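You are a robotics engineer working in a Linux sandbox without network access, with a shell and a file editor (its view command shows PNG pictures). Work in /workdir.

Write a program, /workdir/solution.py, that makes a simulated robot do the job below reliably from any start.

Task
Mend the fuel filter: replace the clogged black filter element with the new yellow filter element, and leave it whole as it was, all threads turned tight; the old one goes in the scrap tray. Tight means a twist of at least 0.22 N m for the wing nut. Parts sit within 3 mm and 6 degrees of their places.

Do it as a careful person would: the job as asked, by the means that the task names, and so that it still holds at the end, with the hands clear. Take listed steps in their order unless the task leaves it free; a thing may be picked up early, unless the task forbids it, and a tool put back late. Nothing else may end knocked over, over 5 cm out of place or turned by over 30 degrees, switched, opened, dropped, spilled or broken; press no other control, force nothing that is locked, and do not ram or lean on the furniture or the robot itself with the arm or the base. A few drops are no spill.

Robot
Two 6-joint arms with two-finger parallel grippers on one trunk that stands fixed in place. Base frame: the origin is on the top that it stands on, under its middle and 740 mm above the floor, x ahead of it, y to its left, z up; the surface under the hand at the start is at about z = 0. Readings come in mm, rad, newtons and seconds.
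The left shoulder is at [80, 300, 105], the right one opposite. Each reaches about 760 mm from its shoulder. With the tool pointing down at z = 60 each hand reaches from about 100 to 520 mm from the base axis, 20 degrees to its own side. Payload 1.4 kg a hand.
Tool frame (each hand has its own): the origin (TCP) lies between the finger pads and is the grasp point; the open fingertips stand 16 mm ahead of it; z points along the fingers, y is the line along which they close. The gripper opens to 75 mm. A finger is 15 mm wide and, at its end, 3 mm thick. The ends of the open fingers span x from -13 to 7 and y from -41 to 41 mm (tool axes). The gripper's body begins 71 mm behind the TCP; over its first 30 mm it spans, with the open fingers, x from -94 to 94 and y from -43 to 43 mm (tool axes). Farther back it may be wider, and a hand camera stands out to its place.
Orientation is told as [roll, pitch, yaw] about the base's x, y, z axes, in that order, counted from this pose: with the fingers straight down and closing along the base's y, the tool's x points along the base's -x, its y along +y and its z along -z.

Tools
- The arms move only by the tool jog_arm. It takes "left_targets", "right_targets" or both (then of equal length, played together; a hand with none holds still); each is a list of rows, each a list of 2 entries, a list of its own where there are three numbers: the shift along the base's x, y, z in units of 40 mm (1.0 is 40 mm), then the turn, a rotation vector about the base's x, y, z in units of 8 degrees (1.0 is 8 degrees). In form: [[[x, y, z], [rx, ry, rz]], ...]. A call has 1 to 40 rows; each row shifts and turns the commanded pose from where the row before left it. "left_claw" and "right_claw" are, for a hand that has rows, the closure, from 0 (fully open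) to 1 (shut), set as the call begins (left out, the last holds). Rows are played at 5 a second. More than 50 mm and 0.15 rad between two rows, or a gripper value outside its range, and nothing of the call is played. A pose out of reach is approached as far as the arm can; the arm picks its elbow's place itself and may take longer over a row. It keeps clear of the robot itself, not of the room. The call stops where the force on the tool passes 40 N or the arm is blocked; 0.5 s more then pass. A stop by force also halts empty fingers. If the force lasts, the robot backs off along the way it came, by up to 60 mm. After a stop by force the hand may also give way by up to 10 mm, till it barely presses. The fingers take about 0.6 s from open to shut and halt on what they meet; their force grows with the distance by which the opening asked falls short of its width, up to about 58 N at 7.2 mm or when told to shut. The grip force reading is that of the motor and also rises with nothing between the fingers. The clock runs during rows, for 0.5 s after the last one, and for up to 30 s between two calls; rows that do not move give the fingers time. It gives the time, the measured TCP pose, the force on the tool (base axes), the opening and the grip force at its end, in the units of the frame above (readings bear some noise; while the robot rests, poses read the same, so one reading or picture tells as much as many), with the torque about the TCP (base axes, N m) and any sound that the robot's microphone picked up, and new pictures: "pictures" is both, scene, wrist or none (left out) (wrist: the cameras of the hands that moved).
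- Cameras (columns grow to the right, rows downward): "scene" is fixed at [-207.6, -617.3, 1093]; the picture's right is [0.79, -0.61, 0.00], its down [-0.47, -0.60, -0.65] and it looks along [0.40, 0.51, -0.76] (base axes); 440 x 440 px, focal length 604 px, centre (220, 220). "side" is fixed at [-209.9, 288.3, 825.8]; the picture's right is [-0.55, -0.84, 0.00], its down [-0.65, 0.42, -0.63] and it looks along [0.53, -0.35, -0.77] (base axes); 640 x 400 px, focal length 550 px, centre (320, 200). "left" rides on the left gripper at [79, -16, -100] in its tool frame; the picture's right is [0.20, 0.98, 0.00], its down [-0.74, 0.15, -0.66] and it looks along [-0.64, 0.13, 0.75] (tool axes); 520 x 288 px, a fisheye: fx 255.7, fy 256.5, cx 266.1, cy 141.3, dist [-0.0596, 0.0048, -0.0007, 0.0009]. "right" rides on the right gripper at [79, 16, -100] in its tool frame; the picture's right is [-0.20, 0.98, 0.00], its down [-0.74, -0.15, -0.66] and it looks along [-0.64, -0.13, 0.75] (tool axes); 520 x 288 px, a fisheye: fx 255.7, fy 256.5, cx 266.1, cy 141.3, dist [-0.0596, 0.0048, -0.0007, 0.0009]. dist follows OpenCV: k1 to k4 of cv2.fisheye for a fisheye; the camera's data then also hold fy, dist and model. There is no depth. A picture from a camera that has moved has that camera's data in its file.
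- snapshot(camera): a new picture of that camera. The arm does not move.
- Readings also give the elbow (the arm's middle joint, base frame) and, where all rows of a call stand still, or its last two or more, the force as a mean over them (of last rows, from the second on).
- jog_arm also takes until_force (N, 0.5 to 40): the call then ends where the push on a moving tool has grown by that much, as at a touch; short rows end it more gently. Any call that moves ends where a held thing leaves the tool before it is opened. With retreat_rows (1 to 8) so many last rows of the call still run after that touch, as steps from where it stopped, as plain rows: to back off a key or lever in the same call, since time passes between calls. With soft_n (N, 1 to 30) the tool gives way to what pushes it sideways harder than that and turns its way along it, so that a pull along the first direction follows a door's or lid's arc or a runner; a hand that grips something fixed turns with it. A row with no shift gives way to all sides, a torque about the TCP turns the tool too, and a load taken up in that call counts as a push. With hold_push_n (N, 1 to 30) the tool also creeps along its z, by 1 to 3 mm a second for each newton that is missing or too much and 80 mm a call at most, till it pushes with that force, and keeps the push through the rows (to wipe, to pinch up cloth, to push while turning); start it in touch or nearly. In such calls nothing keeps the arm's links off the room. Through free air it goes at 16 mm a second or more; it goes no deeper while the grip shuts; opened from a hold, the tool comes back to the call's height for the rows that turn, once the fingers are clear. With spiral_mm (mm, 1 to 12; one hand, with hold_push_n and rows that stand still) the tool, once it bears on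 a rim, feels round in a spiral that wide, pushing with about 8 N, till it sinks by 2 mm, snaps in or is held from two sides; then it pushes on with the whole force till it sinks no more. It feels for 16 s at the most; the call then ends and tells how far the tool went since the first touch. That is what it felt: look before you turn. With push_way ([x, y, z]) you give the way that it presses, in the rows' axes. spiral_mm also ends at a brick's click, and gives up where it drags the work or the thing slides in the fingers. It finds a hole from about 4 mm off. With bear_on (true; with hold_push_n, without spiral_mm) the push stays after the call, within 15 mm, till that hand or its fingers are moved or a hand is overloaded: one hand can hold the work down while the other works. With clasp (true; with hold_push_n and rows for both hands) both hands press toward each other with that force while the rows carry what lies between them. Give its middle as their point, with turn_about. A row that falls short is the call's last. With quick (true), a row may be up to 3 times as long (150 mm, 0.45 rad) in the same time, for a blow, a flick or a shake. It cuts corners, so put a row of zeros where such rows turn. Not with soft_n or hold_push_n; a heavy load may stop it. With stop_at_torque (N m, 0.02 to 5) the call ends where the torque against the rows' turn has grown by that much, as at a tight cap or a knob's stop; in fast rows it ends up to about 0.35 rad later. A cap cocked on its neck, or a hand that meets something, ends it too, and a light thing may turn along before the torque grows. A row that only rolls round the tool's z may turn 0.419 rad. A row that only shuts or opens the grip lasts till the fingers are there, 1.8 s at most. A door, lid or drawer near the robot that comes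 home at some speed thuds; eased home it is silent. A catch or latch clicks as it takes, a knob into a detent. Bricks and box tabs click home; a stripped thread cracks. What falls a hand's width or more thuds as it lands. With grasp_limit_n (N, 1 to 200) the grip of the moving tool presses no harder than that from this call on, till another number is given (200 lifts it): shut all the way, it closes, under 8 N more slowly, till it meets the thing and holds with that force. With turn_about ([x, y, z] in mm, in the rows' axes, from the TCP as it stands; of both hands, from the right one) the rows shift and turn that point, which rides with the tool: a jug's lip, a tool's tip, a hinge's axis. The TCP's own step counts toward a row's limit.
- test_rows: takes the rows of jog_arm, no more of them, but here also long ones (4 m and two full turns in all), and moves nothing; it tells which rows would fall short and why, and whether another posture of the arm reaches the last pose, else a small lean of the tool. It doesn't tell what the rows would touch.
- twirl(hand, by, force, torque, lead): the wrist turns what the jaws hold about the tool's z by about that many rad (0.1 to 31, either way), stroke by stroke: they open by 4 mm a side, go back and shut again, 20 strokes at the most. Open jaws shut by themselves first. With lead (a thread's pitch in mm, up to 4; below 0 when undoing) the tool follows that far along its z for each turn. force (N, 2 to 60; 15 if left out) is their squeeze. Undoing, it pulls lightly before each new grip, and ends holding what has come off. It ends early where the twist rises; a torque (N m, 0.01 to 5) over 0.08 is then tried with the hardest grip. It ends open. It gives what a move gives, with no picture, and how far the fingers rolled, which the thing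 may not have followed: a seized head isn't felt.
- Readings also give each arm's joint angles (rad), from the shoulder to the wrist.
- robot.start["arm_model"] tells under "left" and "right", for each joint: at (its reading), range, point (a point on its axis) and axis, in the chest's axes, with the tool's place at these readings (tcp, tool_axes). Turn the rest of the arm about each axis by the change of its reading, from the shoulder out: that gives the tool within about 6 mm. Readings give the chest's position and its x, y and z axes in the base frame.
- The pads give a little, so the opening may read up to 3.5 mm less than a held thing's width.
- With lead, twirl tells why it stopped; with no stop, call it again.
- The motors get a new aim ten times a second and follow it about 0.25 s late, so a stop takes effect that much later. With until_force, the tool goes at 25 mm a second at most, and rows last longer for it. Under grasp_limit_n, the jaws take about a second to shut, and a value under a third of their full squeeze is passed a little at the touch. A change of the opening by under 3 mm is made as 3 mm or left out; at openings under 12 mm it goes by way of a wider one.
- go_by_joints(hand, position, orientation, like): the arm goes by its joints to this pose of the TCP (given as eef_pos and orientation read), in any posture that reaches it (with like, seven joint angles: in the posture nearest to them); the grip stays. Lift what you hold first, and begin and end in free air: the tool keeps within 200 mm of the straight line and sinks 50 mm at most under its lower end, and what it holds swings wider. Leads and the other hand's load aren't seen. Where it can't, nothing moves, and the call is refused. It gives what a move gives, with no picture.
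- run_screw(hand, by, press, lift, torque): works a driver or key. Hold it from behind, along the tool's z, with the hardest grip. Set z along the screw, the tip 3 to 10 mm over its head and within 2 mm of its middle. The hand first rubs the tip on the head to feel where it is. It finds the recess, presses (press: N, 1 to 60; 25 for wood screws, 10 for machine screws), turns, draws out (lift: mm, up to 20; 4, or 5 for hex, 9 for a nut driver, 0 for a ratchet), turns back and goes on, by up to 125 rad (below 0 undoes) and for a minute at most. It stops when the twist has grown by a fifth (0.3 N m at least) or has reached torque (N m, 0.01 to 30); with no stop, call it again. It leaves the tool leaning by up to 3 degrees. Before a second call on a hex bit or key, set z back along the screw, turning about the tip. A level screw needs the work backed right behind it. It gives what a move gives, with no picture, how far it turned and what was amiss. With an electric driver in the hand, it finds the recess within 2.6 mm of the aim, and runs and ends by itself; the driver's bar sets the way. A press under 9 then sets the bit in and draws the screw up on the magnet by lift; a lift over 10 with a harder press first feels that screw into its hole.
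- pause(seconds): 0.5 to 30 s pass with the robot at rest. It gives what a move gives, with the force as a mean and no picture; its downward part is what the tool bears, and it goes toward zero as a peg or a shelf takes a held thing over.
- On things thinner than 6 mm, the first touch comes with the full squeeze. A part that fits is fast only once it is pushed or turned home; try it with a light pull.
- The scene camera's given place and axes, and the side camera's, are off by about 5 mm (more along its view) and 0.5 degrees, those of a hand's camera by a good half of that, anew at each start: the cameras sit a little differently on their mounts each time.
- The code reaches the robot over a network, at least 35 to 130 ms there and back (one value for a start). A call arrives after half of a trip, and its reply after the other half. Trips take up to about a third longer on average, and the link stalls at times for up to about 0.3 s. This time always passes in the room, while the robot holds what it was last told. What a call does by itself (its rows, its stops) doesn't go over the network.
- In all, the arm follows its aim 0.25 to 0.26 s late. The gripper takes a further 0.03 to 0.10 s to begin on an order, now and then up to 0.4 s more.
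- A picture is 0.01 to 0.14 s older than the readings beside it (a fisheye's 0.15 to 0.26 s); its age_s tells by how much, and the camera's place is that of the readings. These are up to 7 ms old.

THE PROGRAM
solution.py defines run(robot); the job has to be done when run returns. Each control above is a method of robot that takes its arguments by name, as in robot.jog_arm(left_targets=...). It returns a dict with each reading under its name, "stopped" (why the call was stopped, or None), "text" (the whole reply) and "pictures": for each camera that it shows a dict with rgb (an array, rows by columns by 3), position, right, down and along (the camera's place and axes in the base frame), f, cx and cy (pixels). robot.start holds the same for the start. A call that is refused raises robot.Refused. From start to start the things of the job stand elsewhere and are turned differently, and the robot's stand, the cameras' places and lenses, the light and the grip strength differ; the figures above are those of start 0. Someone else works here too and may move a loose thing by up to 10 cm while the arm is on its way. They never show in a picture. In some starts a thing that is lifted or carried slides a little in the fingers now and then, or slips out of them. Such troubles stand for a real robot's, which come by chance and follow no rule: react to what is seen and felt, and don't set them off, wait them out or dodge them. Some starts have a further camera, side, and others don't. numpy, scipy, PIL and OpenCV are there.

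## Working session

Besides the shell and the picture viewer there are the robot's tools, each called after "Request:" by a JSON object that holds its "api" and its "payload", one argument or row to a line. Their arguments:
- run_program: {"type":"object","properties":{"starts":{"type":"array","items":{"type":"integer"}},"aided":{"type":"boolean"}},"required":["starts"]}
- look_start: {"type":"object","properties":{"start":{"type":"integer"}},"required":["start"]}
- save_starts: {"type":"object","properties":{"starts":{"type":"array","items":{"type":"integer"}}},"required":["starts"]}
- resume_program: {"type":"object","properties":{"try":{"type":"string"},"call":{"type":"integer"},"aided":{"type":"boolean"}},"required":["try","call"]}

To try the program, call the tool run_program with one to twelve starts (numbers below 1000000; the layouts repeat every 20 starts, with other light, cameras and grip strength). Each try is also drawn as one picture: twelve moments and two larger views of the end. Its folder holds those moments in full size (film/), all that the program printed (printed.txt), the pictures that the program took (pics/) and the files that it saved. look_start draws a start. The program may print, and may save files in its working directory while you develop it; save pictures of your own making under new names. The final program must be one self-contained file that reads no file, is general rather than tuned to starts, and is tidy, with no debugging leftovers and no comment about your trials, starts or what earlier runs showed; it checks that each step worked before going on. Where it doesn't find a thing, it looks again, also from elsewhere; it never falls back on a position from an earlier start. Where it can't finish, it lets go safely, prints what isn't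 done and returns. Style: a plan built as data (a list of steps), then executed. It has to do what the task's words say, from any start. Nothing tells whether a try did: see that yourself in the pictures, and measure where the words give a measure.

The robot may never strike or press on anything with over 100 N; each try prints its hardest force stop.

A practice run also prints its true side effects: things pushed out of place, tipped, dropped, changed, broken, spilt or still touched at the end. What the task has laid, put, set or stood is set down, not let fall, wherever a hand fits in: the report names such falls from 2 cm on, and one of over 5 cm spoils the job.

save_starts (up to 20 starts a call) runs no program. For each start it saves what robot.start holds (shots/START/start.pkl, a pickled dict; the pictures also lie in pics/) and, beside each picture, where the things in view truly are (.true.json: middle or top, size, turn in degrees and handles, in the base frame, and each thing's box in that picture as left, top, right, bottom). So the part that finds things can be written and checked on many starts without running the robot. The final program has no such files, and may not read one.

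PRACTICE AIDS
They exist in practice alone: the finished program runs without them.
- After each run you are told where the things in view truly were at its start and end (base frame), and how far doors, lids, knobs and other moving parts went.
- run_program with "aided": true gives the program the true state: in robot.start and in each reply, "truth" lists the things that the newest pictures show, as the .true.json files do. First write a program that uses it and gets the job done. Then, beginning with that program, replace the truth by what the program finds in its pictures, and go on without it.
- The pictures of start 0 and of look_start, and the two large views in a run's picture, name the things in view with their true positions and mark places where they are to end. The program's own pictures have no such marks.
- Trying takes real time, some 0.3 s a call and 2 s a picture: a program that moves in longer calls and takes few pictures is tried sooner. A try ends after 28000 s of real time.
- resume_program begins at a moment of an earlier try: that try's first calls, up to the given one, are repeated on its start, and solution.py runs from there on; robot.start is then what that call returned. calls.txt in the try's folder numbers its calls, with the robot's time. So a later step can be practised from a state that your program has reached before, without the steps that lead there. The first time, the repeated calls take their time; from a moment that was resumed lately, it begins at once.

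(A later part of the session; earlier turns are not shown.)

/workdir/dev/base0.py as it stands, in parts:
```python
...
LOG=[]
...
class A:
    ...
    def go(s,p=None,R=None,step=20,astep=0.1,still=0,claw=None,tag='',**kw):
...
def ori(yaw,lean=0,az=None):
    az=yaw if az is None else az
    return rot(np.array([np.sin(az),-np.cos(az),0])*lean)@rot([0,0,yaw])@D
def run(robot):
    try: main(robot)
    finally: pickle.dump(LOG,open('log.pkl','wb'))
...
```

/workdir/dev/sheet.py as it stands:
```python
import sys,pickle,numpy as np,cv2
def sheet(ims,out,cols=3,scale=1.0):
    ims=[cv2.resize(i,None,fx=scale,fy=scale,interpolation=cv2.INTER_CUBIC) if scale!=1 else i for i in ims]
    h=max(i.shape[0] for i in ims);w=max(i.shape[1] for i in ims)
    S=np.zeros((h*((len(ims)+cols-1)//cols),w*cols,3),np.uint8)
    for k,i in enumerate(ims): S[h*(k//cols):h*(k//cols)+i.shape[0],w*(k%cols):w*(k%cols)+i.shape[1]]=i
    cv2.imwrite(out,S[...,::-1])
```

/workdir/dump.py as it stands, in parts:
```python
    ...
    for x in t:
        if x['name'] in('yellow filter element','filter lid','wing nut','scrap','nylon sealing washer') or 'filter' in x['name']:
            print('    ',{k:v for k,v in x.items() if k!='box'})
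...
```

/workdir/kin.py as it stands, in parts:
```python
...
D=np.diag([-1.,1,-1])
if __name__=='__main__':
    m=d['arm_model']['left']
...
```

View /workdir/pics/a.png

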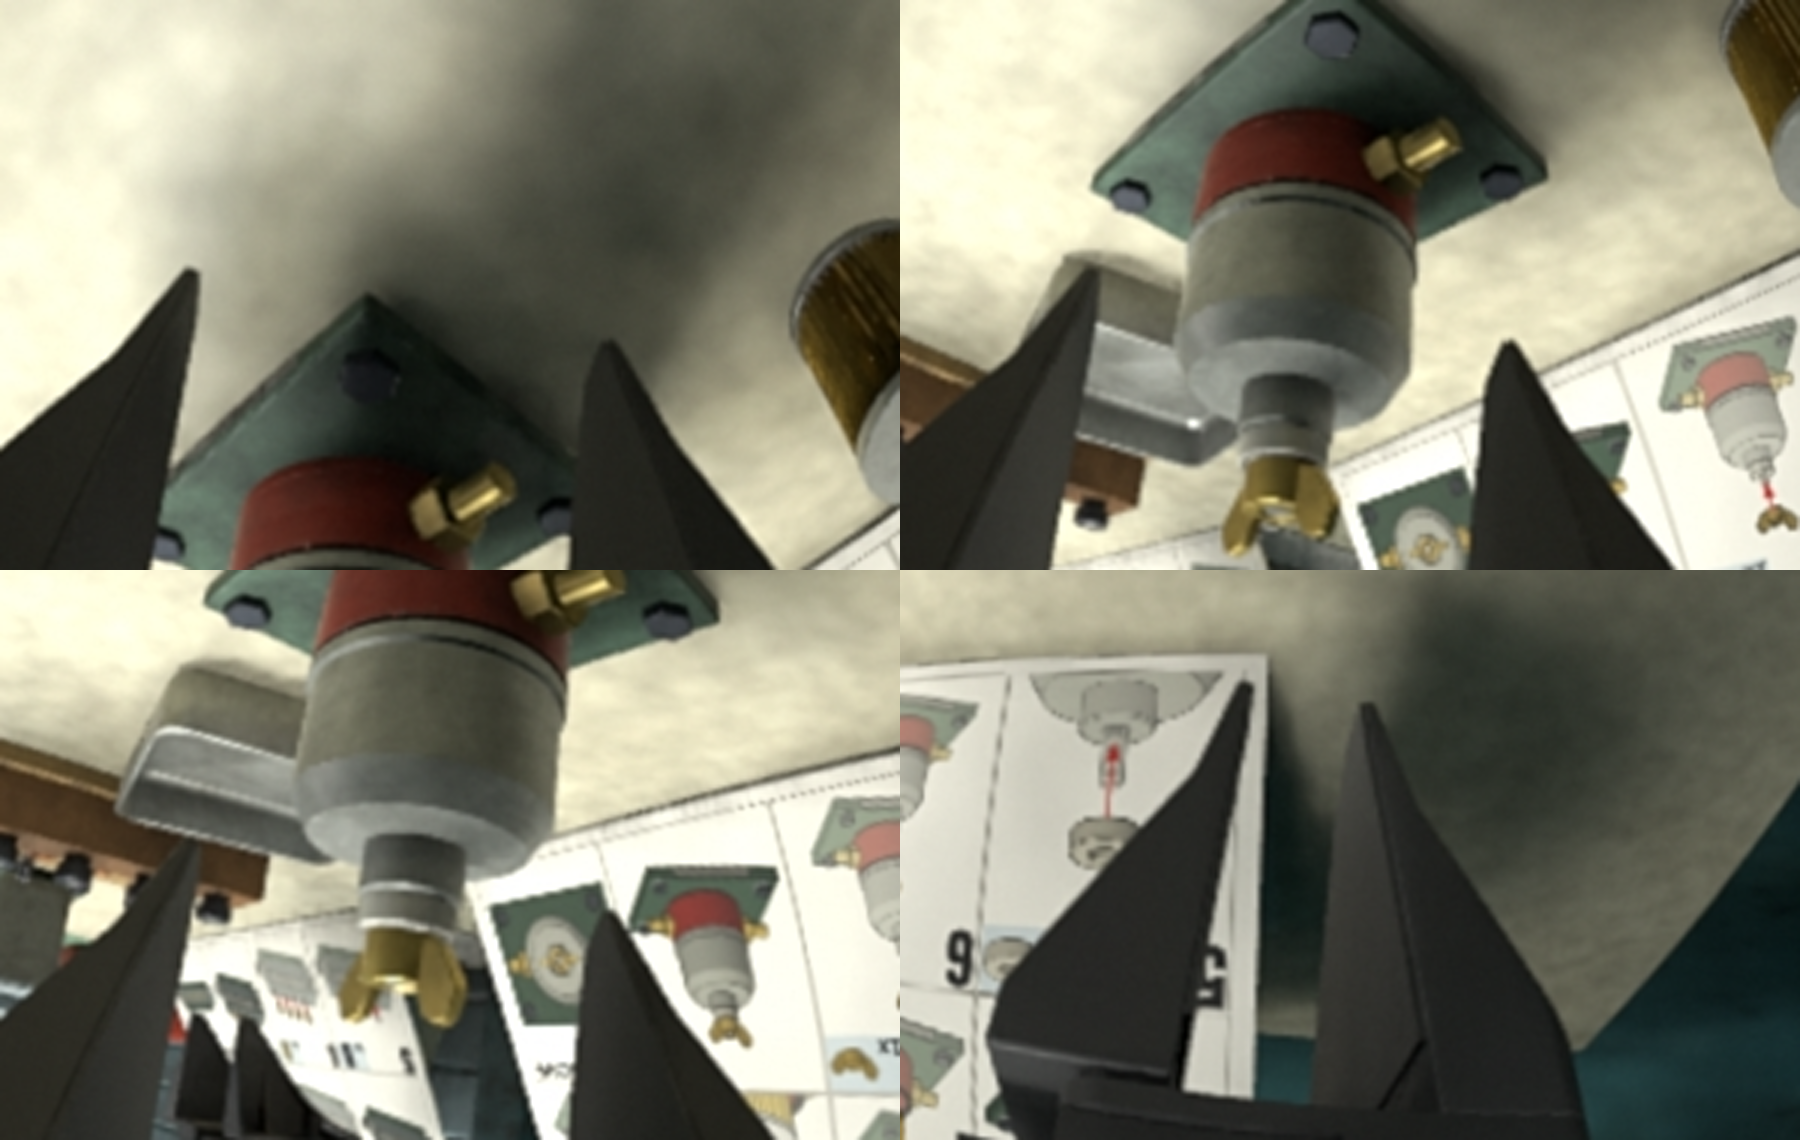

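```bash
cd /workdir; cat > dev/v0.py <<'E'
import numpy as np,cv2,pickle
from scipy.spatial.transform import Rotation as Ro
from scipy.optimize import least_squares
from sheet import sheet
np.set_printoptions(precision=2,suppress=True,linewidth=170)
D=np.diag([-1.,1,-1])
def rot(v): return cv2.Rodrigues(np.asarray(v,float))[0]
def rv(R): return Ro.from_matrix(R).as_rotvec()
def T(p=(0,0,0),R=None):
    M=np.eye(4);M[:3,3]=p
    if R is not None: M[:3,:3]=R
    return M
def X(x): return T(x[:3],rot(x[3:6]))
def ap(M,P): return np.asarray(P)@M[:3,:3].T+M[:3,3]
inv=np.linalg.inv
def campose(c):
    R=np.array([c['right'],c['down'],c['along']]).T;u,_,v=np.linalg.svd(R);return T(c['position'],u@v)
def tool(r,h): return T(r[h+'_eef_pos'],Ro.from_euler('xyz',r[h+'_orientation']).as_matrix()@D)
def proj(c,P):
    P=np.asarray(P,float)
    if c.get('model')=='fisheye':
        r=np.maximum(np.hypot(P[...,0],P[...,1]),1e-9);t=np.arctan2(r,P[...,2]);k=c['dist'];t2=t*t
        s=t*(1+t2*(k[0]+t2*(k[1]+t2*(k[2]+t2*k[3]))))/r
    else: s=1/P[...,2]
    return np.stack([c['cx']-.5+c['f']*s*P[...,0],c['cy']-.5+c.get('fy',c['f'])*s*P[...,1]],-1)
def ray(c,uv):
    uv=np.asarray(uv,float);x=(uv[...,0]-c['cx']+.5)/c['f'];y=(uv[...,1]-c['cy']+.5)/c.get('fy',c['f'])
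    if c.get('model')=='fisheye':
        d=np.maximum(np.hypot(x,y),1e-9);t=d.copy();k=c['dist']
        for _ in range(12): t2=t*t;t=d/(1+t2*(k[0]+t2*(k[1]+t2*(k[2]+t2*k[3]))))
        return np.stack([x/d*np.sin(t),y/d*np.sin(t),np.cos(t)],-1)
    v=np.stack([x,y,x*0+1],-1);return v/np.linalg.norm(v,axis=-1,keepdims=True)
def hit(c,M,uv,z):
    d=ray(c,uv)@M[:3,:3].T;return M[:3,3]+d*((z-M[2,3])/d[...,2])[...,None]
E
cat > dev/t1.py <<'E'
from v0 import *
L=pickle.load(open('runs/002_start0/log.pkl','rb'))
P=[r for t,r in L if 'left' in r['pictures']]
L=pickle.load(open('runs/003_start0/log.pkl','rb'))
Q=[r for t,r in L if 'left' in r['pictures'] and any(k in t for k in ('40, 0, 0','120, 0.7','120, 0.4'))]
z1=lambda p:((np.array(p)+.5)/4.5-.5+[180,0]); z2=lambda p:((np.array(p)+.5)/3-.5+[130,0])
obs=[(P[5],z1,dict(s=[(427,447)],b=[(187,24),(651,27),(205,335)],c=[(168,367),(659,372)])),
(P[6],z1,dict(s=[(391,467)],b=[(127,178),(668,248)],c=[(67,175),(732,246)])),
(P[11],z1,dict(s=[(432,534)],b=[(105,250),(715,182)],c=[(38,242),(783,180)])),
(P[9],z1,dict(s=[(349,362)],b=[(69,132),(626,170)],c=[(7,136),(692,167)])),
(Q[1],z2,dict(s=[(377,520)],b=[(230,198),(432,38),(600,184)],c=[(191,188),(647,175)])),
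(Q[2],z2,dict(s=[(402,420)],b=[(248,44),(666,54)],c=[(204,32),(719,50)]))]
F=T([248,41,0],rot([0,0,np.radians(-87)]))
items=[]
for i,(r,z,o) in enumerate(obs):
    c=r['pictures']['left'];M=inv(F)@campose(c)
    for k,ps in o.items():
        for p in ps:
            h=hit(c,M,z(p),dict(s=122,b=12,c=8)[k]);items.append((i,k,np.sign(h[:2]),z(p)))
def f(x):
    res=[]
    for i,k,s,uv in items:
        r=obs[i][0];c=r['pictures']['left'];t=tool(r,'left')
        M=inv(F)@T(t[:3,3])@X(x[7+6*i:])@T(-t[:3,3])@campose(c)
        p=[0,0,x[0]] if k=='s' else [*(s*x[1:3]),x[3]] if k=='b' else [*(s*x[4:6]),x[6]]
        res+=list(proj(c,ap(inv(M),p))-uv)
    e=x[7:].reshape(-1,6)
    return np.r_[res,(x[0]-122)*3,(x[6]-8)*3,((e-e.mean(0))*[.1,.1,.1,20,20,20]).ravel()]
s=least_squares(f,np.r_[122,40,50,12,50,60,8,np.zeros(36)])
print(s.x[:7]);print(s.x[7:].reshape(-1,6)*[1,1,1,57.3,57.3,57.3]);print(s.fun[:62].std())
E
python3 dev/t1.py
```

```text
[122.01  47.8   37.41  13.59  59.23  48.74   7.99]
[[  1.09  -4.05  -3.95  -0.99  -0.95  -0.27]
 [ -2.24  -2.14  -1.55  -1.43  -1.15  -0.61]
 [  0.87  -7.39  -3.46  -0.49  -0.87   0.09]
 [ -5.21 -11.69  -2.8   -0.83  -1.83  -0.2 ]
 [ -1.26  -5.13   0.36  -1.34  -2.2    0.02]
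 [ -2.61  -4.94   3.84  -0.7   -1.99   0.75]]
0.20025639335904513
```

```bash
cd /workdir; cat > dev/v1.py <<'E'
from v0 import *
from scipy.spatial import ConvexHull
def line(a,b,gap=2.0):
    a=np.array(a,float);b=np.array(b,float);l=np.linalg.norm(b-a);n=max(1,int(round(l/gap))) if np.isscalar(gap) else gap[0]
    return a+(b-a)*((np.arange(n)+.5)/n)[:,None],np.tile((b-a)/l,(n,1))
class Lathe:
    def __init__(s,prof,rings=(),mute=()):
        s.prof=np.array(prof,float);s.rings=[p for i,p in enumerate(prof) if i not in mute]+list(rings)
    def edges(s,C):
        out=[]
        for r,z in s.rings:
            n=72 if r>18 else 36 if r>7.3 else 16
            a=np.arange(n)*2*np.pi/n
            out.append((np.c_[r*np.cos(a),r*np.sin(a),a*0+z],np.c_[-np.sin(a),np.cos(a),a*0]))
        rho=np.hypot(C[0],C[1]);ph=np.arctan2(C[1],C[0])
        for (r0,z0),(r1,z1) in zip(s.prof[:-1],s.prof[1:]):
            if abs(z1-z0)<1e-6: continue
            k=np.clip((r0+(r1-r0)*(C[2]-z0)/(z1-z0))/rho,-1,1)
            for sg in (-1,1):
                a=ph+sg*np.arccos(k);u=np.array([np.cos(a),np.sin(a)])*(1 if abs(k)<1 else 0)
                out.append(line([*(r0*u),z0],[*(r1*u),z1],[12 if z1-z0>20 else 4 if z1-z0>5.5 else 1]))
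        return out
    def blocks(s,P,C,e=.12):
        d=C-P;dz=np.where(abs(d[:,2])<1e-6,1e-6,d[:,2]);hid=np.zeros(len(P),bool)
        for (r0,z0),(r1,z1) in zip(s.prof[:-1],s.prof[1:]):
            if z1-z0<2*e: continue
            ta=(z0+.01-P[:,2])/dz;tb=(z1-.01-P[:,2])/dz
            lo=np.maximum(np.minimum(ta,tb),0);hi=np.minimum(np.maximum(ta,tb),1)
            k=(r1-r0)/(z1-z0);R0=r0-e+k*(P[:,2]-z0);R1=k*dz
            a=d[:,0]**2+d[:,1]**2-R1**2;b=P[:,0]*d[:,0]+P[:,1]*d[:,1]-R0*R1;c=P[:,0]**2+P[:,1]**2-R0**2
            t=np.stack([lo,hi,np.clip(-b/np.maximum(a,1e-9),lo,hi)])
            hid|=(lo<hi)&((a*t*t+2*b*t+c).min(0)<0)
        return hid
class Hull:
    def __init__(s,V,E=()):
        s.V=np.array(V,float);s.E=E;s.eq=None
    def edges(s,C): return [line(s.V[i],s.V[j],[n]) for i,j,n in s.E]
    def blocks(s,P,C,e=.1):
        if s.eq is None: s.eq=ConvexHull(s.V).equations
        a=P@s.eq[:,:3].T+s.eq[:,3]+e;b=(C-P)@s.eq[:,:3].T;b=np.where(abs(b)<1e-9,1e-9,b);t=-a/b
        return np.where(b<0,t,0).max(1).clip(0)<np.where(b>0,t,1).min(1).clip(None,1)
def prism(poly,z0,z1,n,low=True):
    k=len(poly);E=[(k+i,k+(i+1)%k,n) for i in range(k)]+([(i,(i+1)%k,n) for i in range(k)] if low else [])
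    return Hull([[*p,z] for z in (z0,z1) for p in poly],E)
def box(a,b): return Hull([[x,y,z] for x in (a[0],b[0]) for y in (a[1],b[1]) for z in (a[2],b[2])])
def edges(solids,C):
    E=[e for s in solids for e in s.edges(C)]
    return np.vstack([e[0] for e in E]),np.vstack([e[1] for e in E]),np.concatenate([[i]*len(e[0]) for i,e in enumerate(E)])
def hidden(solids,P,C):
    h=np.zeros(len(P),bool)
    for s in solids: h|=s.blocks(P,C)
    return h
def finger_occ(w):
    return [Hull([[x,sg*(w/2+y),z] for x,y,z in [(-6,-1.5,18),(6,-1.5,18),(-6,5,18),(6,5,18),(-25,-1.5,-62),(25,-1.5,-62),(-25,26,-62),(25,26,-62),(22,28,-48)]]) for sg in(-1,1)]
class Pic:
    def __init__(s,c):
        s.c=c;im=c['rgb'].astype(np.float32);s.im=im
        b=cv2.GaussianBlur(im,(0,0),.6)
        s.gx=cv2.Scharr(b,-1,1,0)/32;s.gy=cv2.Scharr(b,-1,0,1)/32
        s.h,s.w=im.shape[:2]
    def inside(s,u,m=3):
        ok=(u[:,0]>m)&(u[:,0]<s.w-1-m)&(u[:,1]>m)&(u[:,1]<s.h-1-m)
        if 'dist' in s.c: ok&=np.hypot(u[:,0]-s.c['cx'],u[:,1]-s.c['cy'])<250
        return ok
    def grad(s,u,n):
        m=u.astype(np.float32)
        g=cv2.remap(s.gx,m,None,cv2.INTER_CUBIC)*n[:,None,0:1]+cv2.remap(s.gy,m,None,cv2.INTER_CUBIC)*n[:,None,1:2]
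        return np.sqrt((g*g).mean(-1))
    def find(s,u,n,W):
        o=np.arange(-W-.5,W+.51,.5)
        g=s.grad(u[:,None]+n[:,None]*o[None,:,None],n)
        pk=(g[:,1:-1]>=g[:,:-2])&(g[:,1:-1]>g[:,2:])
        sc=np.sqrt(g[:,1:-1])*pk*np.exp(-.5*(o[1:-1]/W*1.2)**2);k=sc.argmax(1)+1;i=np.arange(len(u))
        a,b,c=g[i,k-1],g[i,k],g[i,k+1]
        off=o[k]+.25*(a-c)/np.minimum(a-2*b+c,-1e-6)*pk[i,k-1]
        return off,pk[i,k-1]*b*b/(b*b+25)
def normals(c,Pc,Tc):
    u=proj(c,Pc);t=proj(c,Pc+.1*Tc)-u;l=np.linalg.norm(t,axis=1,keepdims=True)+1e-9
    return u,np.c_[-t[:,1],t[:,0]]/l
def draw(c,us,box=(130,0,430,190),k=3):
    im=cv2.resize(c['rgb'][box[1]:box[3],box[0]:box[2]],None,fx=k,fy=k,interpolation=cv2.INTER_CUBIC)
    for u,col in zip(us,[(255,0,255),(0,255,255),(0,255,0)]):
        for p in (u-box[:2]+.5)*k-.5: cv2.circle(im,(int(round(p[0])),int(round(p[1]))),1,col,-1)
    return im
E
cat > dev/t2.py <<'E'
from v1 import *
import sys
G=dict(px=59.5,py=49.3,pz=8,bx=48,by=37.8,bz=13.5,br=7.5,ba=0,rb=33,zb=44,rf=34,zf=48,rl=33,z1=78,r2=26.5,z2=88,rn=12,z3=89,z4=101,rw=11.2,z5=109,rh=9,rh2=8.5,z6=122,ri=4.8,rs=3.2,zs=122)
K=list(G)
def model(g):
    S=[prism([(g['px']*a,g['py']*b) for a,b in((1,1),(-1,1),(-1,-1),(1,-1))],0,g['pz'],30)]
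    an=np.arange(6)*np.pi/3+g['ba']/7
    for a,b in((1,1),(-1,1),(-1,-1),(1,-1)):
        S.append(prism(np.c_[a*g['bx']+g['br']*np.cos(an),b*g['by']+g['br']*np.sin(an)],g['pz'],g['bz'],2))
    S.append(Lathe([(g['rb'],g['pz']),(g['rb'],g['zb'])],mute=[1]))
    S.append(Lathe([(g['rf'],g['zb']),(g['rf'],g['zf']),(g['rl'],g['zf']),(g['rl'],g['z1']),(g['r2'],g['z2']),(g['rn'],g['z3']),(g['rn'],g['z4'])],mute=[2]))
    S.append(Lathe([(g['rw'],g['z4']),(g['rw'],g['z5'])],mute=[0]))
    S.append(Lathe([(g['rh'],g['z5']),(g['rh2'],g['z6'])],rings=[(g['ri'],g['z6'])]))
    S+=[box((-10,-10,15),(46,10,35)),box((-46,-10,15),(10,10,35)),box((-60,-6,19),(60,6,31)),box((8,-4,110),(22,4,131)),box((-22,-4,110),(-8,4,131))]
    return S
V=[]
for st in (0,9,13):
    L=pickle.load(open(f'runs/003_start{st}/log.pkl','rb'))
    t=[x for x in L[0][1]['truth'] if x['name']=='filter lid'][0]
    F=T([*t['centre'][:2],0],rot([0,0,np.radians(t['yaw'])]))
    for tag,r in L[1:]:
        if tag[0]!='v': continue
        h=list(r['pictures'])[0];c=r['pictures'][h]
        V.append(dict(st=st,h=h,tag=tag,r=r,c=c,pic=Pic(c),F=F,x=np.zeros(6),t=tool(r,h),M=campose(c)))
def camF(v,x): p=v['t'][:3,3];return inv(v['F'])@T(p)@X(x)@T(-p)@v['M']
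def vis(v,S,x):
    M=camF(v,x);P,Tn,g=edges(S,M[:3,3]);Mi=inv(M);Pc=ap(Mi,P);u,n=normals(v['c'],Pc,Tn@Mi[:3,:3].T)
    B=inv(v['t'])@v['M']
    ok=~hidden(S,P,M[:3,3])&v['pic'].inside(u)&~hidden(finger_occ(75),ap(B,Pc),B[:3,3])
    return ok,P[ok],u[ok],n[ok],g[ok]
def fit(v,S,x,Ws):
    for W in Ws:
        ok,P,u,n,g=vis(v,S,x);off,w=v['pic'].find(u,n,W)
        J=np.stack([((proj(v['c'],ap(inv(camF(v,x+e)),P))-u)*n).sum(1)/1e-4 for e in np.eye(6)*1e-4],1)
        d=np.zeros(6);pr=np.diag([.01]*3+[300]*3)
        for _ in range(4):
            ww=w/(1+((off-J@d)/max(.3,W/5))**2)
            d=np.linalg.solve(J.T@(J*ww[:,None])+pr,J.T@(ww*off)-pr@x*.1)
        x=x+d
    return x,(w*np.exp(-.5*((off-J@d)/.5)**2)).mean()
if __name__=='__main__':
    S=model(G)
    for v in V:
        ok,P,u,n,g=vis(v,S,v['x'])
        sh=np.array([(a,b) for a in range(-24,25,1) for b in range(-24,25,1)],float)
        gr=v['pic'].grad(u[:,None]+sh[None],n);sc=(gr/(gr+8)).sum(0);b=sh[sc.argmax()]
        dist=np.linalg.norm(camF(v,v['x'])[:3,3]-[0,0,60])
        x=np.r_[-v['M'][:3,:2]@b*dist/256,0,0,0]
        v['x'],v['sc']=fit(v,S,x,(8,8,6,6,4,4,3,2,2,1.5))
    fixed=dict(z4=101,rf=33.9,zb=44)
    g0=np.array([G[k] for k in K],float);gv=g0.copy()
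    for it,W in enumerate((3,3,3,2,2,2,2,1.5,1.5,1.5)):
        S=model(dict(zip(K,gv)));Ss=[model(dict(zip(K,gv+e))) for e in np.eye(len(K))*1e-3]
        H=np.diag([3e4 if k in fixed else 1 for k in K]);b=H@(g0-gv)
        for v in V:
            v['x'],v['sc']=fit(v,S,v['x'],(W,W));x=v['x']
            ok,P,u,n,g=vis(v,S,x);off,w=v['pic'].find(u,n,W);w=w/(1+(off/(W/4))**2);M=camF(v,x)
            J=np.stack([((proj(v['c'],ap(inv(camF(v,x+e)),P))-u)*n).sum(1)/1e-4 for e in np.eye(6)*1e-4],1)
            Jg=np.stack([((proj(v['c'],ap(inv(M),edges(s,M[:3,3])[0][ok]))-u)*n).sum(1)/1e-3 for s in Ss],1)
            A=np.linalg.solve(J.T@(J*w[:,None]),(J*w[:,None]).T);Jg-=J@(A@Jg)
            H=H+Jg.T@(Jg*w[:,None]);b=b+Jg.T@(w*off)
        gv+=np.linalg.solve(H,b)*1.3
    G=dict(zip(K,gv.round(2).tolist()));print(G);S=model(G)
    for v in V: v['x'],v['sc']=fit(v,S,v['x'],(2,1.5,1.5))
    sheet([draw(v['c'],[vis(v,S,v['x'])[2]]) for v in V[:21] if any(k in v['tag'] for k in ('120, 0.7','120, 0.4','165, 0, 1.6','-60'))],'pics/a.png',2)
    for v in V[:22]: print(v['st'],v['h'][0],v['tag'][2:],v['x']*[1,1,1,57.3,57.3,57.3],'%.2f'%v['sc'])
    pickle.dump((G,[{k:x for k,x in v.items() if k!='pic'} for v in V]),open('dev/ba.pkl','wb'))
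E
time python3 dev/t2.py
```

```text
{'px': 59.79, 'py': 49.78, 'pz': 9.77, 'bx': 48.39, 'by': 38.62, 'bz': 15.4, 'br': 7.16, 'ba': -0.03, 'rb': 32.76, 'zb': 44.0, 'rf': 34.0, 'zf': 47.67, 'rl': 32.6, 'z1': 78.7, 'r2': 27.11, 'z2': 87.98, 'rn': 12.5, 'z3': 89.14, 'z4': 101.0, 'rw': 11.72, 'z5': 109.25, 'rh': 8.67, 'rh2': 8.75, 'z6': 121.6, 'ri': 4.88, 'rs': 3.2, 'zs': 122.0}
0 l (-60, 0, 170, 0.05, 0) [-1.02 -6.23 -0.48 -1.02 -1.78  0.11] 0.48
0 l (0, 0, 175, 0.15, 0) [-1.27 -6.52 -0.21 -1.02 -1.72 -0.1 ] 0.57
0 l (0, 0, 152, 0, 0) [-0.91 -6.44 -1.68 -1.14 -1.98 -0.14] 0.62
0 l (0, 0, 152, 0, 0.8) [-1.63 -4.46 -1.92 -1.04 -1.94 -0.13] 0.62
0 l (0, 0, 152, 0, 1.6) [-3.84 -3.6  -0.63 -0.88 -1.88 -0.23] 0.66
0 l (0, 0, 165, 0, 1.6) [-3.55 -3.44 -0.94 -0.93 -1.88 -0.2 ] 0.67
0 l (0, 0, 165, 0, 2.0) [-3.62 -3.23 -0.05 -0.94 -1.84  0.07] 0.62
0 l (0, 0, 152, 0, 0.8) [-0.72 -2.89 -1.19 -1.13 -2.04  0.18] 0.65
0 l (0, 0, 152, 0, 0) [ 0.17 -5.86 -2.01 -1.14 -1.89  0.1 ] 0.62
0 l (0, 0, 152, 0, -0.8) [-1.24 -8.84 -1.78 -1.44 -1.64  0.02] 0.55
0 l (0, 0, 152, 0, -1.6) [ -3.62 -10.4   -0.42  -1.32  -1.13   0.09] 0.49
0 l (0, 0, 165, 0, -2.0) [ -4.86 -10.59   0.12  -1.34  -1.05   0.02] 0.51
0 l (0, 0, 152, 0, -0.8) [-2.42 -9.77 -1.33 -1.46 -1.67 -0.43] 0.52
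0 l (0, 0, 152, 0, 0) [-1.01 -6.96 -1.95 -1.07 -1.87 -0.18] 0.60
0 l (0, 40, 152, 0, 0) [-0.68 -6.6  -1.39 -1.21 -1.97 -0.06] 0.61
0 l (0, 0, 152, 0, 0) [-0.02 -6.3  -1.74 -1.15 -1.93  0.03] 0.60
0 l (0, -40, 152, 0, 0) [-0.4  -6.93 -2.26 -1.13 -1.58 -0.06] 0.48
0 l (0, 0, 152, 0, 0) [-0.92 -6.95 -2.25 -1.14 -1.83 -0.13] 0.62
0 l (-40, 0, 152, 0, 0) [-0.96 -6.62 -1.82 -1.13 -1.83 -0.01] 0.48
0 l (-100, 0, 152, 0, 0) [-1.92 -5.49  0.37 -1.18 -1.67 -0.16] 0.56
0 l (-100, 0, 90, 0, 0) [-1.77 -4.92 -0.48 -1.22 -1.79 -0.19] 0.55
0 l (-100, 0, 40, 0, 0) [-2.04 -4.48 -0.54 -1.35 -2.03  0.18] 0.42
real	1m21.769s
user	1m22.375s
sys	0m1.257s
```

View /workdir/pics/a.png

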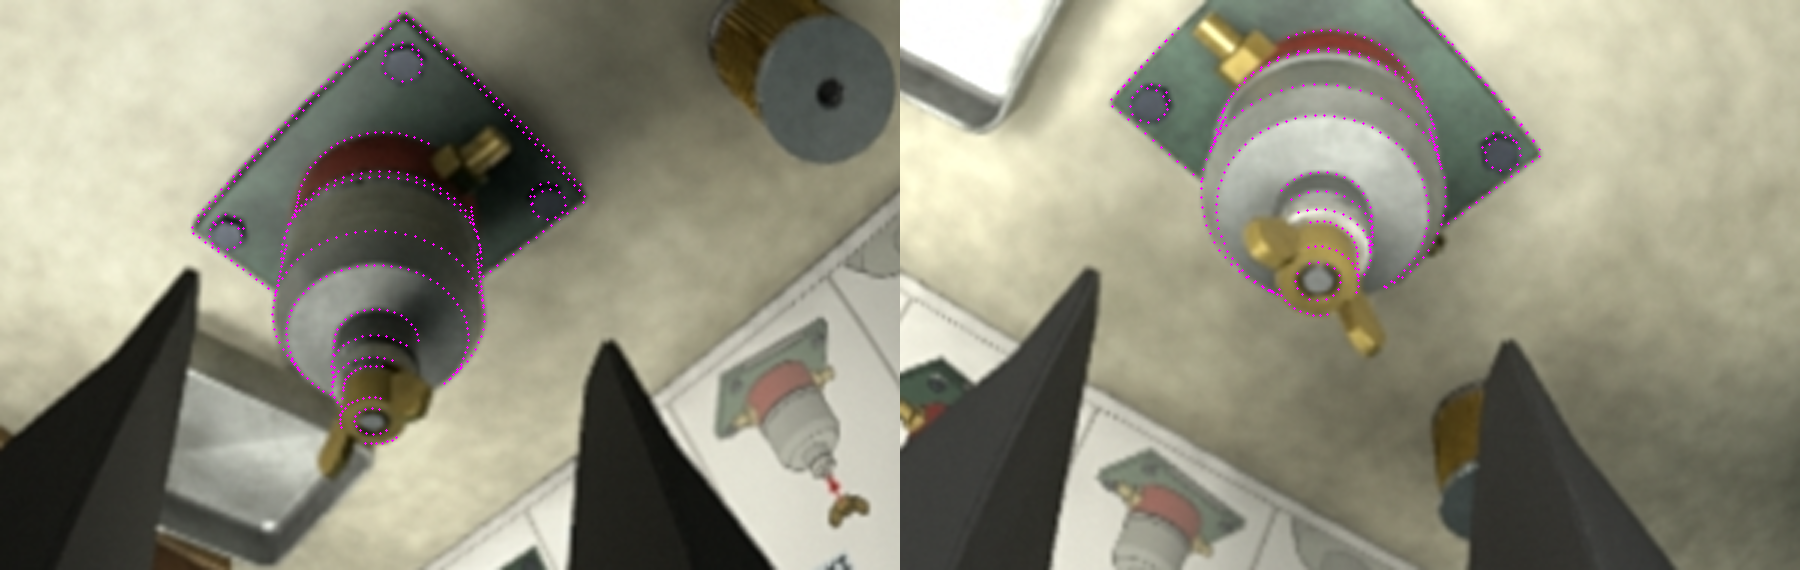

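```bash
cd /workdir; cat > dev/t3.py <<'E'
from v1 import *
G,V=pickle.load(open('dev/ba.pkl','rb'))
def chain(m,q):
    M=T([0,0,105]);ax=[]
    for a,p,x,qq in zip(m['at'],m['point'],m['axis'],q):
        x=np.array(x);p=np.array(p)
        if not x.any(): continue
        ax.append((ap(M,p),M[:3,:3]@x))
        r=rot(x/np.linalg.norm(x)*(qq-a));M=M@T(p-r@p,r)
    return ax
out={}
for st in (0,9,13):
  L=pickle.load(open(f'runs/003_start{st}/log.pkl','rb'))
  for h in ('left','right'):
    m=L[0][1]['arm_model'][h];W=[v for v in V if v['st']==st and v['h']==h]
    A=[];b=[];qp=np.array(L[0][1][h+'_joint angles']);play=np.zeros(6)
    for v in W:
        q=np.array(v['r'][h+'_joint angles']);p=v['t'][:3,3];R=v['t'][:3,:3];ax=chain(m,q)
        play=np.clip(play-np.delete(q-qp,2)/.002,-1,1);qp=q
        if v['sc']<.33: continue
        J=np.array([np.r_[np.cross(a,p-o)/57.3,a] for o,a in ax]).T
        c=v['M'][:3,3]
        Jm=np.array([np.r_[R[:,i],0,0,0] for i in range(3)]+[np.r_[np.cross(R[:,i],p-c)/57.3,R[:,i]] for i in range(3)]).T
        o=ax[0][0];E=np.eye(3)
        Jb=np.array([np.r_[E[i],0,0,0] for i in range(3)]+[np.r_[np.cross(E[i],p-o)/57.3,E[i]] for i in range(2)]+[np.r_[np.cross(E[2],p-v['F'][:3,3])/57.3,E[2]]]).T
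        tq=np.array([np.cross(ax[4][0]-o,[0,0,-1])@a/300 for o,a in ax])
        A.append(np.c_[J,Jm,Jb,J*play,(J*tq)[:,1:3]]);b.append(v['x']*[1,1,1,57.3,57.3,57.3])
    A=np.array(A);b=np.array(b);w=np.array([4,4,3,10,10,10])
    for name,sig in (('jm',[2]*6+[3]*3+[.3]*3+[.4,.4,.2,.001,.001,.3]+[.2]*6+[.5]*2),):
        a=(A*w[:,None]).reshape(-1,A.shape[2]);H=a.T@a+np.diag(1/np.square(sig));x=np.linalg.solve(H,a.T@(b*w).ravel())
        print(st,h,len(b),len(W),'mean',b.mean(0),'res',(A@x-b).std(0));print('   dq',x[:6],'mount',x[6:12],'+-',np.sqrt(np.diag(inv(H)))[6:12],'\n   base',x[12:18],'play',x[18:24],'sag',x[24:])
        out[st,h]=x[6:12],inv(H)[6:12,6:12]
pickle.dump(out,open('dev/mount.pkl','wb'))
E
python3 dev/t3.py
```

```text
0 left 27 27 mean [-1.81 -5.8  -0.26 -1.14 -1.78 -0.09] res [0.43 0.38 0.58 0.21 0.14 0.25]
   dq [ 1.5  -0.92  1.23 -2.77  0.67 -0.1 ] mount [-1.    2.32 -3.73 -0.05 -0.13 -0.04] +- [0.13 0.62 0.28 0.03 0.03 0.29] 
   base [-2.82  3.11  0.15  0.   -0.    1.4 ] play [ 0.07  0.03 -0.01  0.01  0.05  0.04] sag [ 0.69 -0.17]
0 right 9 9 mean [-3.89  4.06  1.16  1.44 -1.35  4.68] res [0.66 0.56 0.67 0.14 0.12 0.33]
   dq [ 0.44 -2.06 -0.29 -1.83 -0.76 -4.45] mount [ 1.46  3.51 -0.41  0.03 -0.06 -0.19] +- [1.36 1.81 0.85 0.3  0.28 0.29] 
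   base [-0.29 -0.39 -0.09 -0.   -0.   -0.23] play [ 0.07  0.   -0.04  0.    0.17  0.09] sag [1.06 1.12]
9 left 20 20 mean [ 0.55 -2.07  2.36  1.39 -1.58 -2.28] res [0.7  0.48 0.55 0.15 0.11 0.4 ]
   dq [ 0.87  0.3  -0.64 -0.67  1.68 -2.21] mount [-0.81 -2.81 -6.69 -0.08 -0.24  0.12] +- [0.14 0.63 0.33 0.03 0.03 0.29] 
   base [-0.31  0.08  0.08  0.   -0.    0.64] play [ 0.04  0.03 -0.07 -0.02  0.03 -0.1 ] sag [0.33 0.94]
9 right 9 9 mean [ 1.71 -2.09  2.54 -0.61 -2.48 -1.77] res [0.57 0.35 0.38 0.07 0.06 0.44]
   dq [ 0.81 -0.95 -0.32 -1.05  2.96  1.94] mount [ 1.71  0.45 -4.43  0.07 -0.07  0.03] +- [1.37 1.87 0.85 0.3  0.28 0.29] 
   base [-0.15 -0.25 -0.09 -0.   -0.    0.01] play [ 0.08  0.01  0.03  0.06  0.   -0.09] sag [0.68 0.84]
13 left 9 10 mean [ 0.94 19.63 -6.5   3.43  2.37  2.11] res [0.98 0.63 0.43 0.16 0.11 0.44]
   dq [-0.56  0.94 -1.24  2.7   0.1   1.86] mount [ 4.51  7.75 -2.75  0.09 -0.21 -0.23] +- [1.32 1.81 0.83 0.3  0.28 0.29] 
   base [ 0.1   0.1  -0.14  0.   -0.   -0.51] play [ 0.05 -0.01 -0.02  0.02  0.12  0.22] sag [0.37 1.54]
13 right 26 26 mean [-7.94  7.58 -0.34  2.7  -1.86 -1.81] res [0.68 0.44 0.72 0.23 0.15 0.35]
   dq [ 1.97 -2.67  1.79 -3.92  0.02  1.95] mount [ 1.71 -2.14 -3.27  0.02 -0.25  0.14] +- [0.13 0.63 0.32 0.03 0.03 0.29] 
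   base [-4.4  -5.04 -0.01 -0.   -0.   -1.73] play [0.04 0.04 0.01 0.01 0.03 0.02] sag [ 1.59 -0.07]
```

```bash
cd /workdir; sed -i 's/\[.4,.4,.2,.001,.001,.3\]/[10,10,10,1,1,.3]/; s/\[2\]\*6+\[3\]\*3+\[.3\]\*3/[2]*6+[3]*3+[1]*3/' dev/t3.py; python3 dev/t3.py; python3 - <<'E'
import sys;sys.path.insert(0,'dev')
from v1 import *
G,V=pickle.load(open('dev/ba.pkl','rb'))
for v in V:
    if v['st']==13 and v['h']=='right': print(v['tag'][2:].ljust(26),v['x']*[1,1,1,57.3,57.3,57.3],'%.2f'%v['sc'],(inv(v['t'])@v['M'])[:3,3])
E
```

```text
0 left 27 27 mean [-1.81 -5.8  -0.26 -1.14 -1.78 -0.09] res [0.45 0.41 0.38 0.1  0.11 0.14]
   dq [-0.17  0.33 -0.18 -3.11 -0.18 -0.61] mount [-0.99  1.71 -2.58 -0.08 -0.14 -0.31] +- [0.25 1.6  0.39 0.03 0.04 0.75] 
   base [-9.67  2.75  3.2   0.54 -0.65  0.04] play [ 0.11  0.03 -0.    0.    0.02  0.02] sag [0.22 0.81]
0 right 9 9 mean [-3.89  4.06  1.16  1.44 -1.35  4.68] res [0.56 0.56 0.6  0.14 0.11 0.22]
   dq [ 0.1  -0.23 -1.2  -0.94 -1.29 -3.49] mount [ 1.29  0.07 -0.62 -0.3  -0.7  -1.02] +- [1.83 2.87 1.45 0.88 0.68 0.88] 
   base [-1.97 -2.41 -2.07 -0.19 -0.89 -0.  ] play [ 0.03 -0.   -0.04  0.03  0.14  0.04] sag [0.48 0.84]
9 left 20 20 mean [ 0.55 -2.07  2.36  1.39 -1.58 -2.28] res [0.57 0.59 0.39 0.09 0.11 0.24]
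   dq [ 0.01  0.84 -0.58 -0.95  0.4  -1.59] mount [-0.62 -1.39 -6.11 -0.12 -0.28  0.79] +- [0.26 1.61 0.43 0.03 0.04 0.75] 
   base [-0.1   0.95  1.79  0.52 -1.25 -0.  ] play [ 0.07  0.04 -0.01  0.    0.01 -0.02] sag [0.28 1.05]
9 right 9 9 mean [ 1.71 -2.09  2.54 -0.61 -2.48 -1.77] res [0.4  0.34 0.32 0.07 0.06 0.22]
   dq [ 0.76  0.2  -0.87 -0.04  1.51  1.88] mount [ 0.73  0.16 -4.08  0.33 -0.83  0.41] +- [1.83 2.87 1.45 0.88 0.68 0.88] 
   base [ 2.7  -3.83 -2.03 -0.63 -1.11  0.04] play [ 0.02  0.    0.01  0.07  0.01 -0.05] sag [0.27 0.49]
13 left 9 10 mean [ 0.94 19.63 -6.5   3.43  2.37  2.11] res [0.52 0.56 0.43 0.14 0.13 0.12]
   dq [-0.37  1.   -0.94  3.35 -1.45  1.64] mount [ 3.53  1.17 -3.1   0.2  -0.61 -0.6 ] +- [1.78 2.88 1.46 0.89 0.68 0.88] 
   base [12.3   7.21 -2.31  1.01 -1.33 -0.08] play [ 0.01 -0.03 -0.03  0.02  0.05  0.07] sag [0.19 0.92]
13 right 26 26 mean [-7.94  7.58 -0.34  2.7  -1.86 -1.81] res [0.67 0.52 0.34 0.09 0.12 0.25]
   dq [ 0.03 -1.02  0.13 -4.38 -0.81  1.24] mount [ 1.72 -0.91 -2.58  0.05 -0.2   0.67] +- [0.25 1.6  0.42 0.03 0.04 0.75] 
   base [-13.79  -5.44   3.52  -0.86  -0.41  -0.04] play [ 0.07  0.03 -0.01 -0.02  0.06 -0.01] sag [0.76 0.84]
(-60, 0, 170, 0.05, 0)     [-8.03  6.79 -0.26  2.78 -2.01 -2.13] 0.45 [  78.16   17.61 -100.03]
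(0, 0, 175, 0.15, 0)       [-8.13  8.26 -0.59  2.71 -1.7  -1.77] 0.54 [  78.29   17.51 -100.5 ]
(0, 0, 152, 0, 0)          [-7.77  8.14 -2.54  2.59 -2.   -1.83] 0.54 [  78.36   17.69 -100.17]
(0, 0, 152, 0, 0.8)        [-6.49  8.55 -2.7   2.95 -1.72 -1.82] 0.49 [  78.52   17.75 -100.35]
(0, 0, 152, 0, 1.6)        [-6.64 10.02 -0.68  2.81 -1.24 -2.04] 0.59 [  78.13   17.53 -100.33]
(0, 0, 165, 0, 1.6)        [-7.18 10.39 -0.66  2.86 -1.34 -2.09] 0.56 [  78.63   17.84 -100.02]
(0, 0, 165, 0, 2.0)        [-7.43 10.98  0.54  2.76 -1.31 -2.14] 0.56 [  78.54   17.19 -100.21]
(0, 0, 152, 0, 0.8)        [-7.94  9.48 -2.4   2.89 -1.63 -1.52] 0.48 [  78.68   17.6  -100.2 ]
(0, 0, 152, 0, 0)          [-8.23  8.47 -2.57  2.5  -2.02 -1.8 ] 0.54 [  78.59   17.71 -100.56]
(0, 0, 152, 0, -0.8)       [-8.44  7.95 -1.4   2.27 -2.41 -1.7 ] 0.53 [  78.69   17.64 -100.12]
(0, 0, 152, 0, -1.6)       [-8.07  8.58 -0.09  2.08 -2.43 -1.87] 0.55 [  78.27   17.67 -100.44]
(0, 0, 165, 0, -2.0)       [-7.11  8.77  1.06  2.11 -2.48 -1.83] 0.52 [  78.57   17.56 -100.24]
(0, 0, 152, 0, -0.8)       [-7.32  7.01 -1.37  2.3  -2.4  -1.96] 0.52 [  78.22   17.42 -100.34]
(0, 0, 152, 0, 0)          [-6.88  7.55 -2.46  2.6  -2.02 -2.15] 0.54 [  78.45   17.6  -100.17]
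(0, 40, 152, 0, 0)         [-8.54  8.43 -2.62  2.5  -1.53 -1.82] 0.51 [  78.21   17.87 -100.55]
(0, 0, 152, 0, 0)          [-8.2   8.15 -2.68  2.54 -2.07 -1.92] 0.57 [  78.4    17.6  -100.03]
(0, -40, 152, 0, 0)        [-6.86  7.41 -2.12  2.47 -2.22 -1.85] 0.59 [  78.51   17.28 -100.13]
(0, 0, 152, 0, 0)          [-6.77  7.49 -2.25  2.51 -2.11 -2.18] 0.57 [ 78.36  17.46 -99.84]
(-40, 0, 152, 0, 0)        [-6.85  7.13 -2.1   2.66 -1.95 -2.06] 0.45 [  78.55   17.6  -100.69]
(-100, 0, 152, 0, 0)       [-8.54  6.02 -0.92  2.87 -2.12 -2.05] 0.50 [  78.35   17.54 -100.34]
(-100, 0, 90, 0, 0)        [-9.01  6.61 -1.31  2.65 -2.27 -2.33] 0.48 [  78.2    17.49 -100.17]
(-100, 0, 90, 0, 0)        [-8.98  6.55 -1.33  2.67 -2.27 -2.29] 0.46 [  78.2    17.49 -100.17]
(-70, 0, 120, 0.4, 0)      [-8.82  5.23  3.94  3.06 -1.49 -1.56] 0.47 [  78.5    17.72 -100.2 ]
(-50, 0, 120, 0.7, 0)      [-9.59  3.68  7.01  3.39 -1.14 -0.96] 0.48 [  78.41   17.7  -100.28]
(-50, 0, 150, 0.7, 0)      [-8.45  3.89  7.    3.5  -0.95 -0.06] 0.47 [  78.49   17.62 -100.24]
(-70, 0, 170, 0.4, 0)      [-10.25   5.67   4.75   3.13  -1.59  -1.36] 0.46 [  78.31   17.51 -100.41]
```

```bash
cd /workdir; sed -i 's/^def run(robot):/_f=open("out.txt","w");_p=print\ndef print(*a): _p(*a,file=_f,flush=True)\ndef run(robot):/' dev/base0.py; cat dev/base0.py > solution.py; cat >> solution.py <<'E'
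def main(robot):
    LOG.append(('start',robot.start))
    a=A(robot,'left');b=A(robot,'right')
    a.go([280,280,150],ori(0),tag='up')
    a.go([220,200,60],ori(-1.9),tag='f',still=2,pictures='wrist')
    for cl in (.25,.5,.75,1): a.go(claw=cl,tag='f',pictures='wrist',still=2)
    a.go([220,200,160],ori(0),tag='up')
    a.go([200,60,160],ori(0),tag='up',still=2)
    b.go([280,-280,170],ori(0,.1),tag='up')
    b.go([200,-100,190],ori(1.57,.5),tag='up')
    b.go([200,20,175],ori(1.57,.85),tag='o',still=2,pictures='wrist')
    for y,cl in ((0,.7),(-.8,.7),(-1.57,.7),(-1.57,1),(-2.4,.7),(-2.9,.7)):
        a.go([200,75,160],ori(y),tag='up',still=2,claw=cl)
        b.go(tag='o',pictures='wrist')
E
```

```text
(no output)
```

Request:
{"api": "run_program", "payload": {
  "starts": [12],
  "aided": true
}}

```text
start 12: the program ran to its end; ended at 39 s after 23 calls; force stops 0; side effects: none; picture: runs/004_start12/film.png
truly, at the start (base frame, mm): yellow filter element middle [326.0, 47.0, 25.0], turned 29.0 degrees; filter lid middle [276.0, -72.0, 73.0], turned -85.0 degrees; nylon sealing washer middle [276.0, -72.0, 105.0], turned -85.0 degrees; wing nut middle [276.0, -72.0, 120.0], turned -85.0 degrees; scrap top [323.0, -223.0, 4.0], turned -98.0 degrees; pump barrel middle [375.0, -332.0, 36.0], turned -85.0 degrees; pump barrel middle [330.0, -335.0, 36.0], turned -85.0 degrees; delivery valve middle [380.0, -388.0, 23.0], turned -85.0 degrees; pump barrel middle [286.0, -339.0, 36.0], turned -85.0 degrees; delivery valve middle [335.0, -391.0, 23.0], turned -85.0 degrees; scrap tray middle [323.0, -223.0, 15.0], turned -98.0 degrees; parts board middle [314.0, -415.0, 22.0], turned -85.0 degrees; copper washer middle [384.0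, -439.0, 21.0], turned -85.0 degrees; delivery valve middle [290.0, -395.0, 23.0], turned -85.0 degrees; pump barrel middle [241.0, -343.0, 36.0], turned -85.0 degrees; copper washer middle [339.0, -443.0, 21.0], turned -85.0 degrees
truly, at the end (base frame, mm): yellow filter element middle [326.0, 47.0, 25.0], turned 29.0 degrees; filter lid middle [276.0, -72.0, 73.0], turned -85.0 degrees; nylon sealing washer middle [276.0, -72.0, 105.0], turned -85.0 degrees; wing nut middle [276.0, -72.0, 120.0], turned -85.0 degrees; scrap top [323.0, -223.0, 4.0], turned -98.0 degrees; fuel filter leaflet middle [498.0, 18.0, 133.0], turned -88.0 degrees; scrap tray middle [323.0, -223.0, 15.0], turned -98.0 degrees; pump barrel middle [241.0, -343.0, 36.0], turned -85.0 degrees; pump barrel middle [286.0, -339.0, 36.0], turned -85.0 degrees; pump barrel middle [375.0, -332.0, 36.0], turned -85.0 degrees; delivery valve middle [245.0, -399.0, 23.0], turned -85.0 degrees; delivery valve middle [290.0, -395.0, 23.0], turned -85.0 degrees; parts board middle [314.0, -415.0, 22.0], turned -85.0 degrees
```

```bash
cd /workdir; python3 - <<'E'
import sys;sys.path.insert(0,'dev')
from v1 import *
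L=pickle.load(open('runs/004_start12/log.pkl','rb'))
P=[r['pictures']['right']['rgb'][70:230,170:330][::-1,::-1] for t,r in L if t=='o']
F=[r['pictures']['left']['rgb'][70:230,180:340] for t,r in L if t=='f']
sheet(P[:6]+F[::3]+F[4:],'pics/a.png',3,3.5)
E
```

```text
(no output)
```

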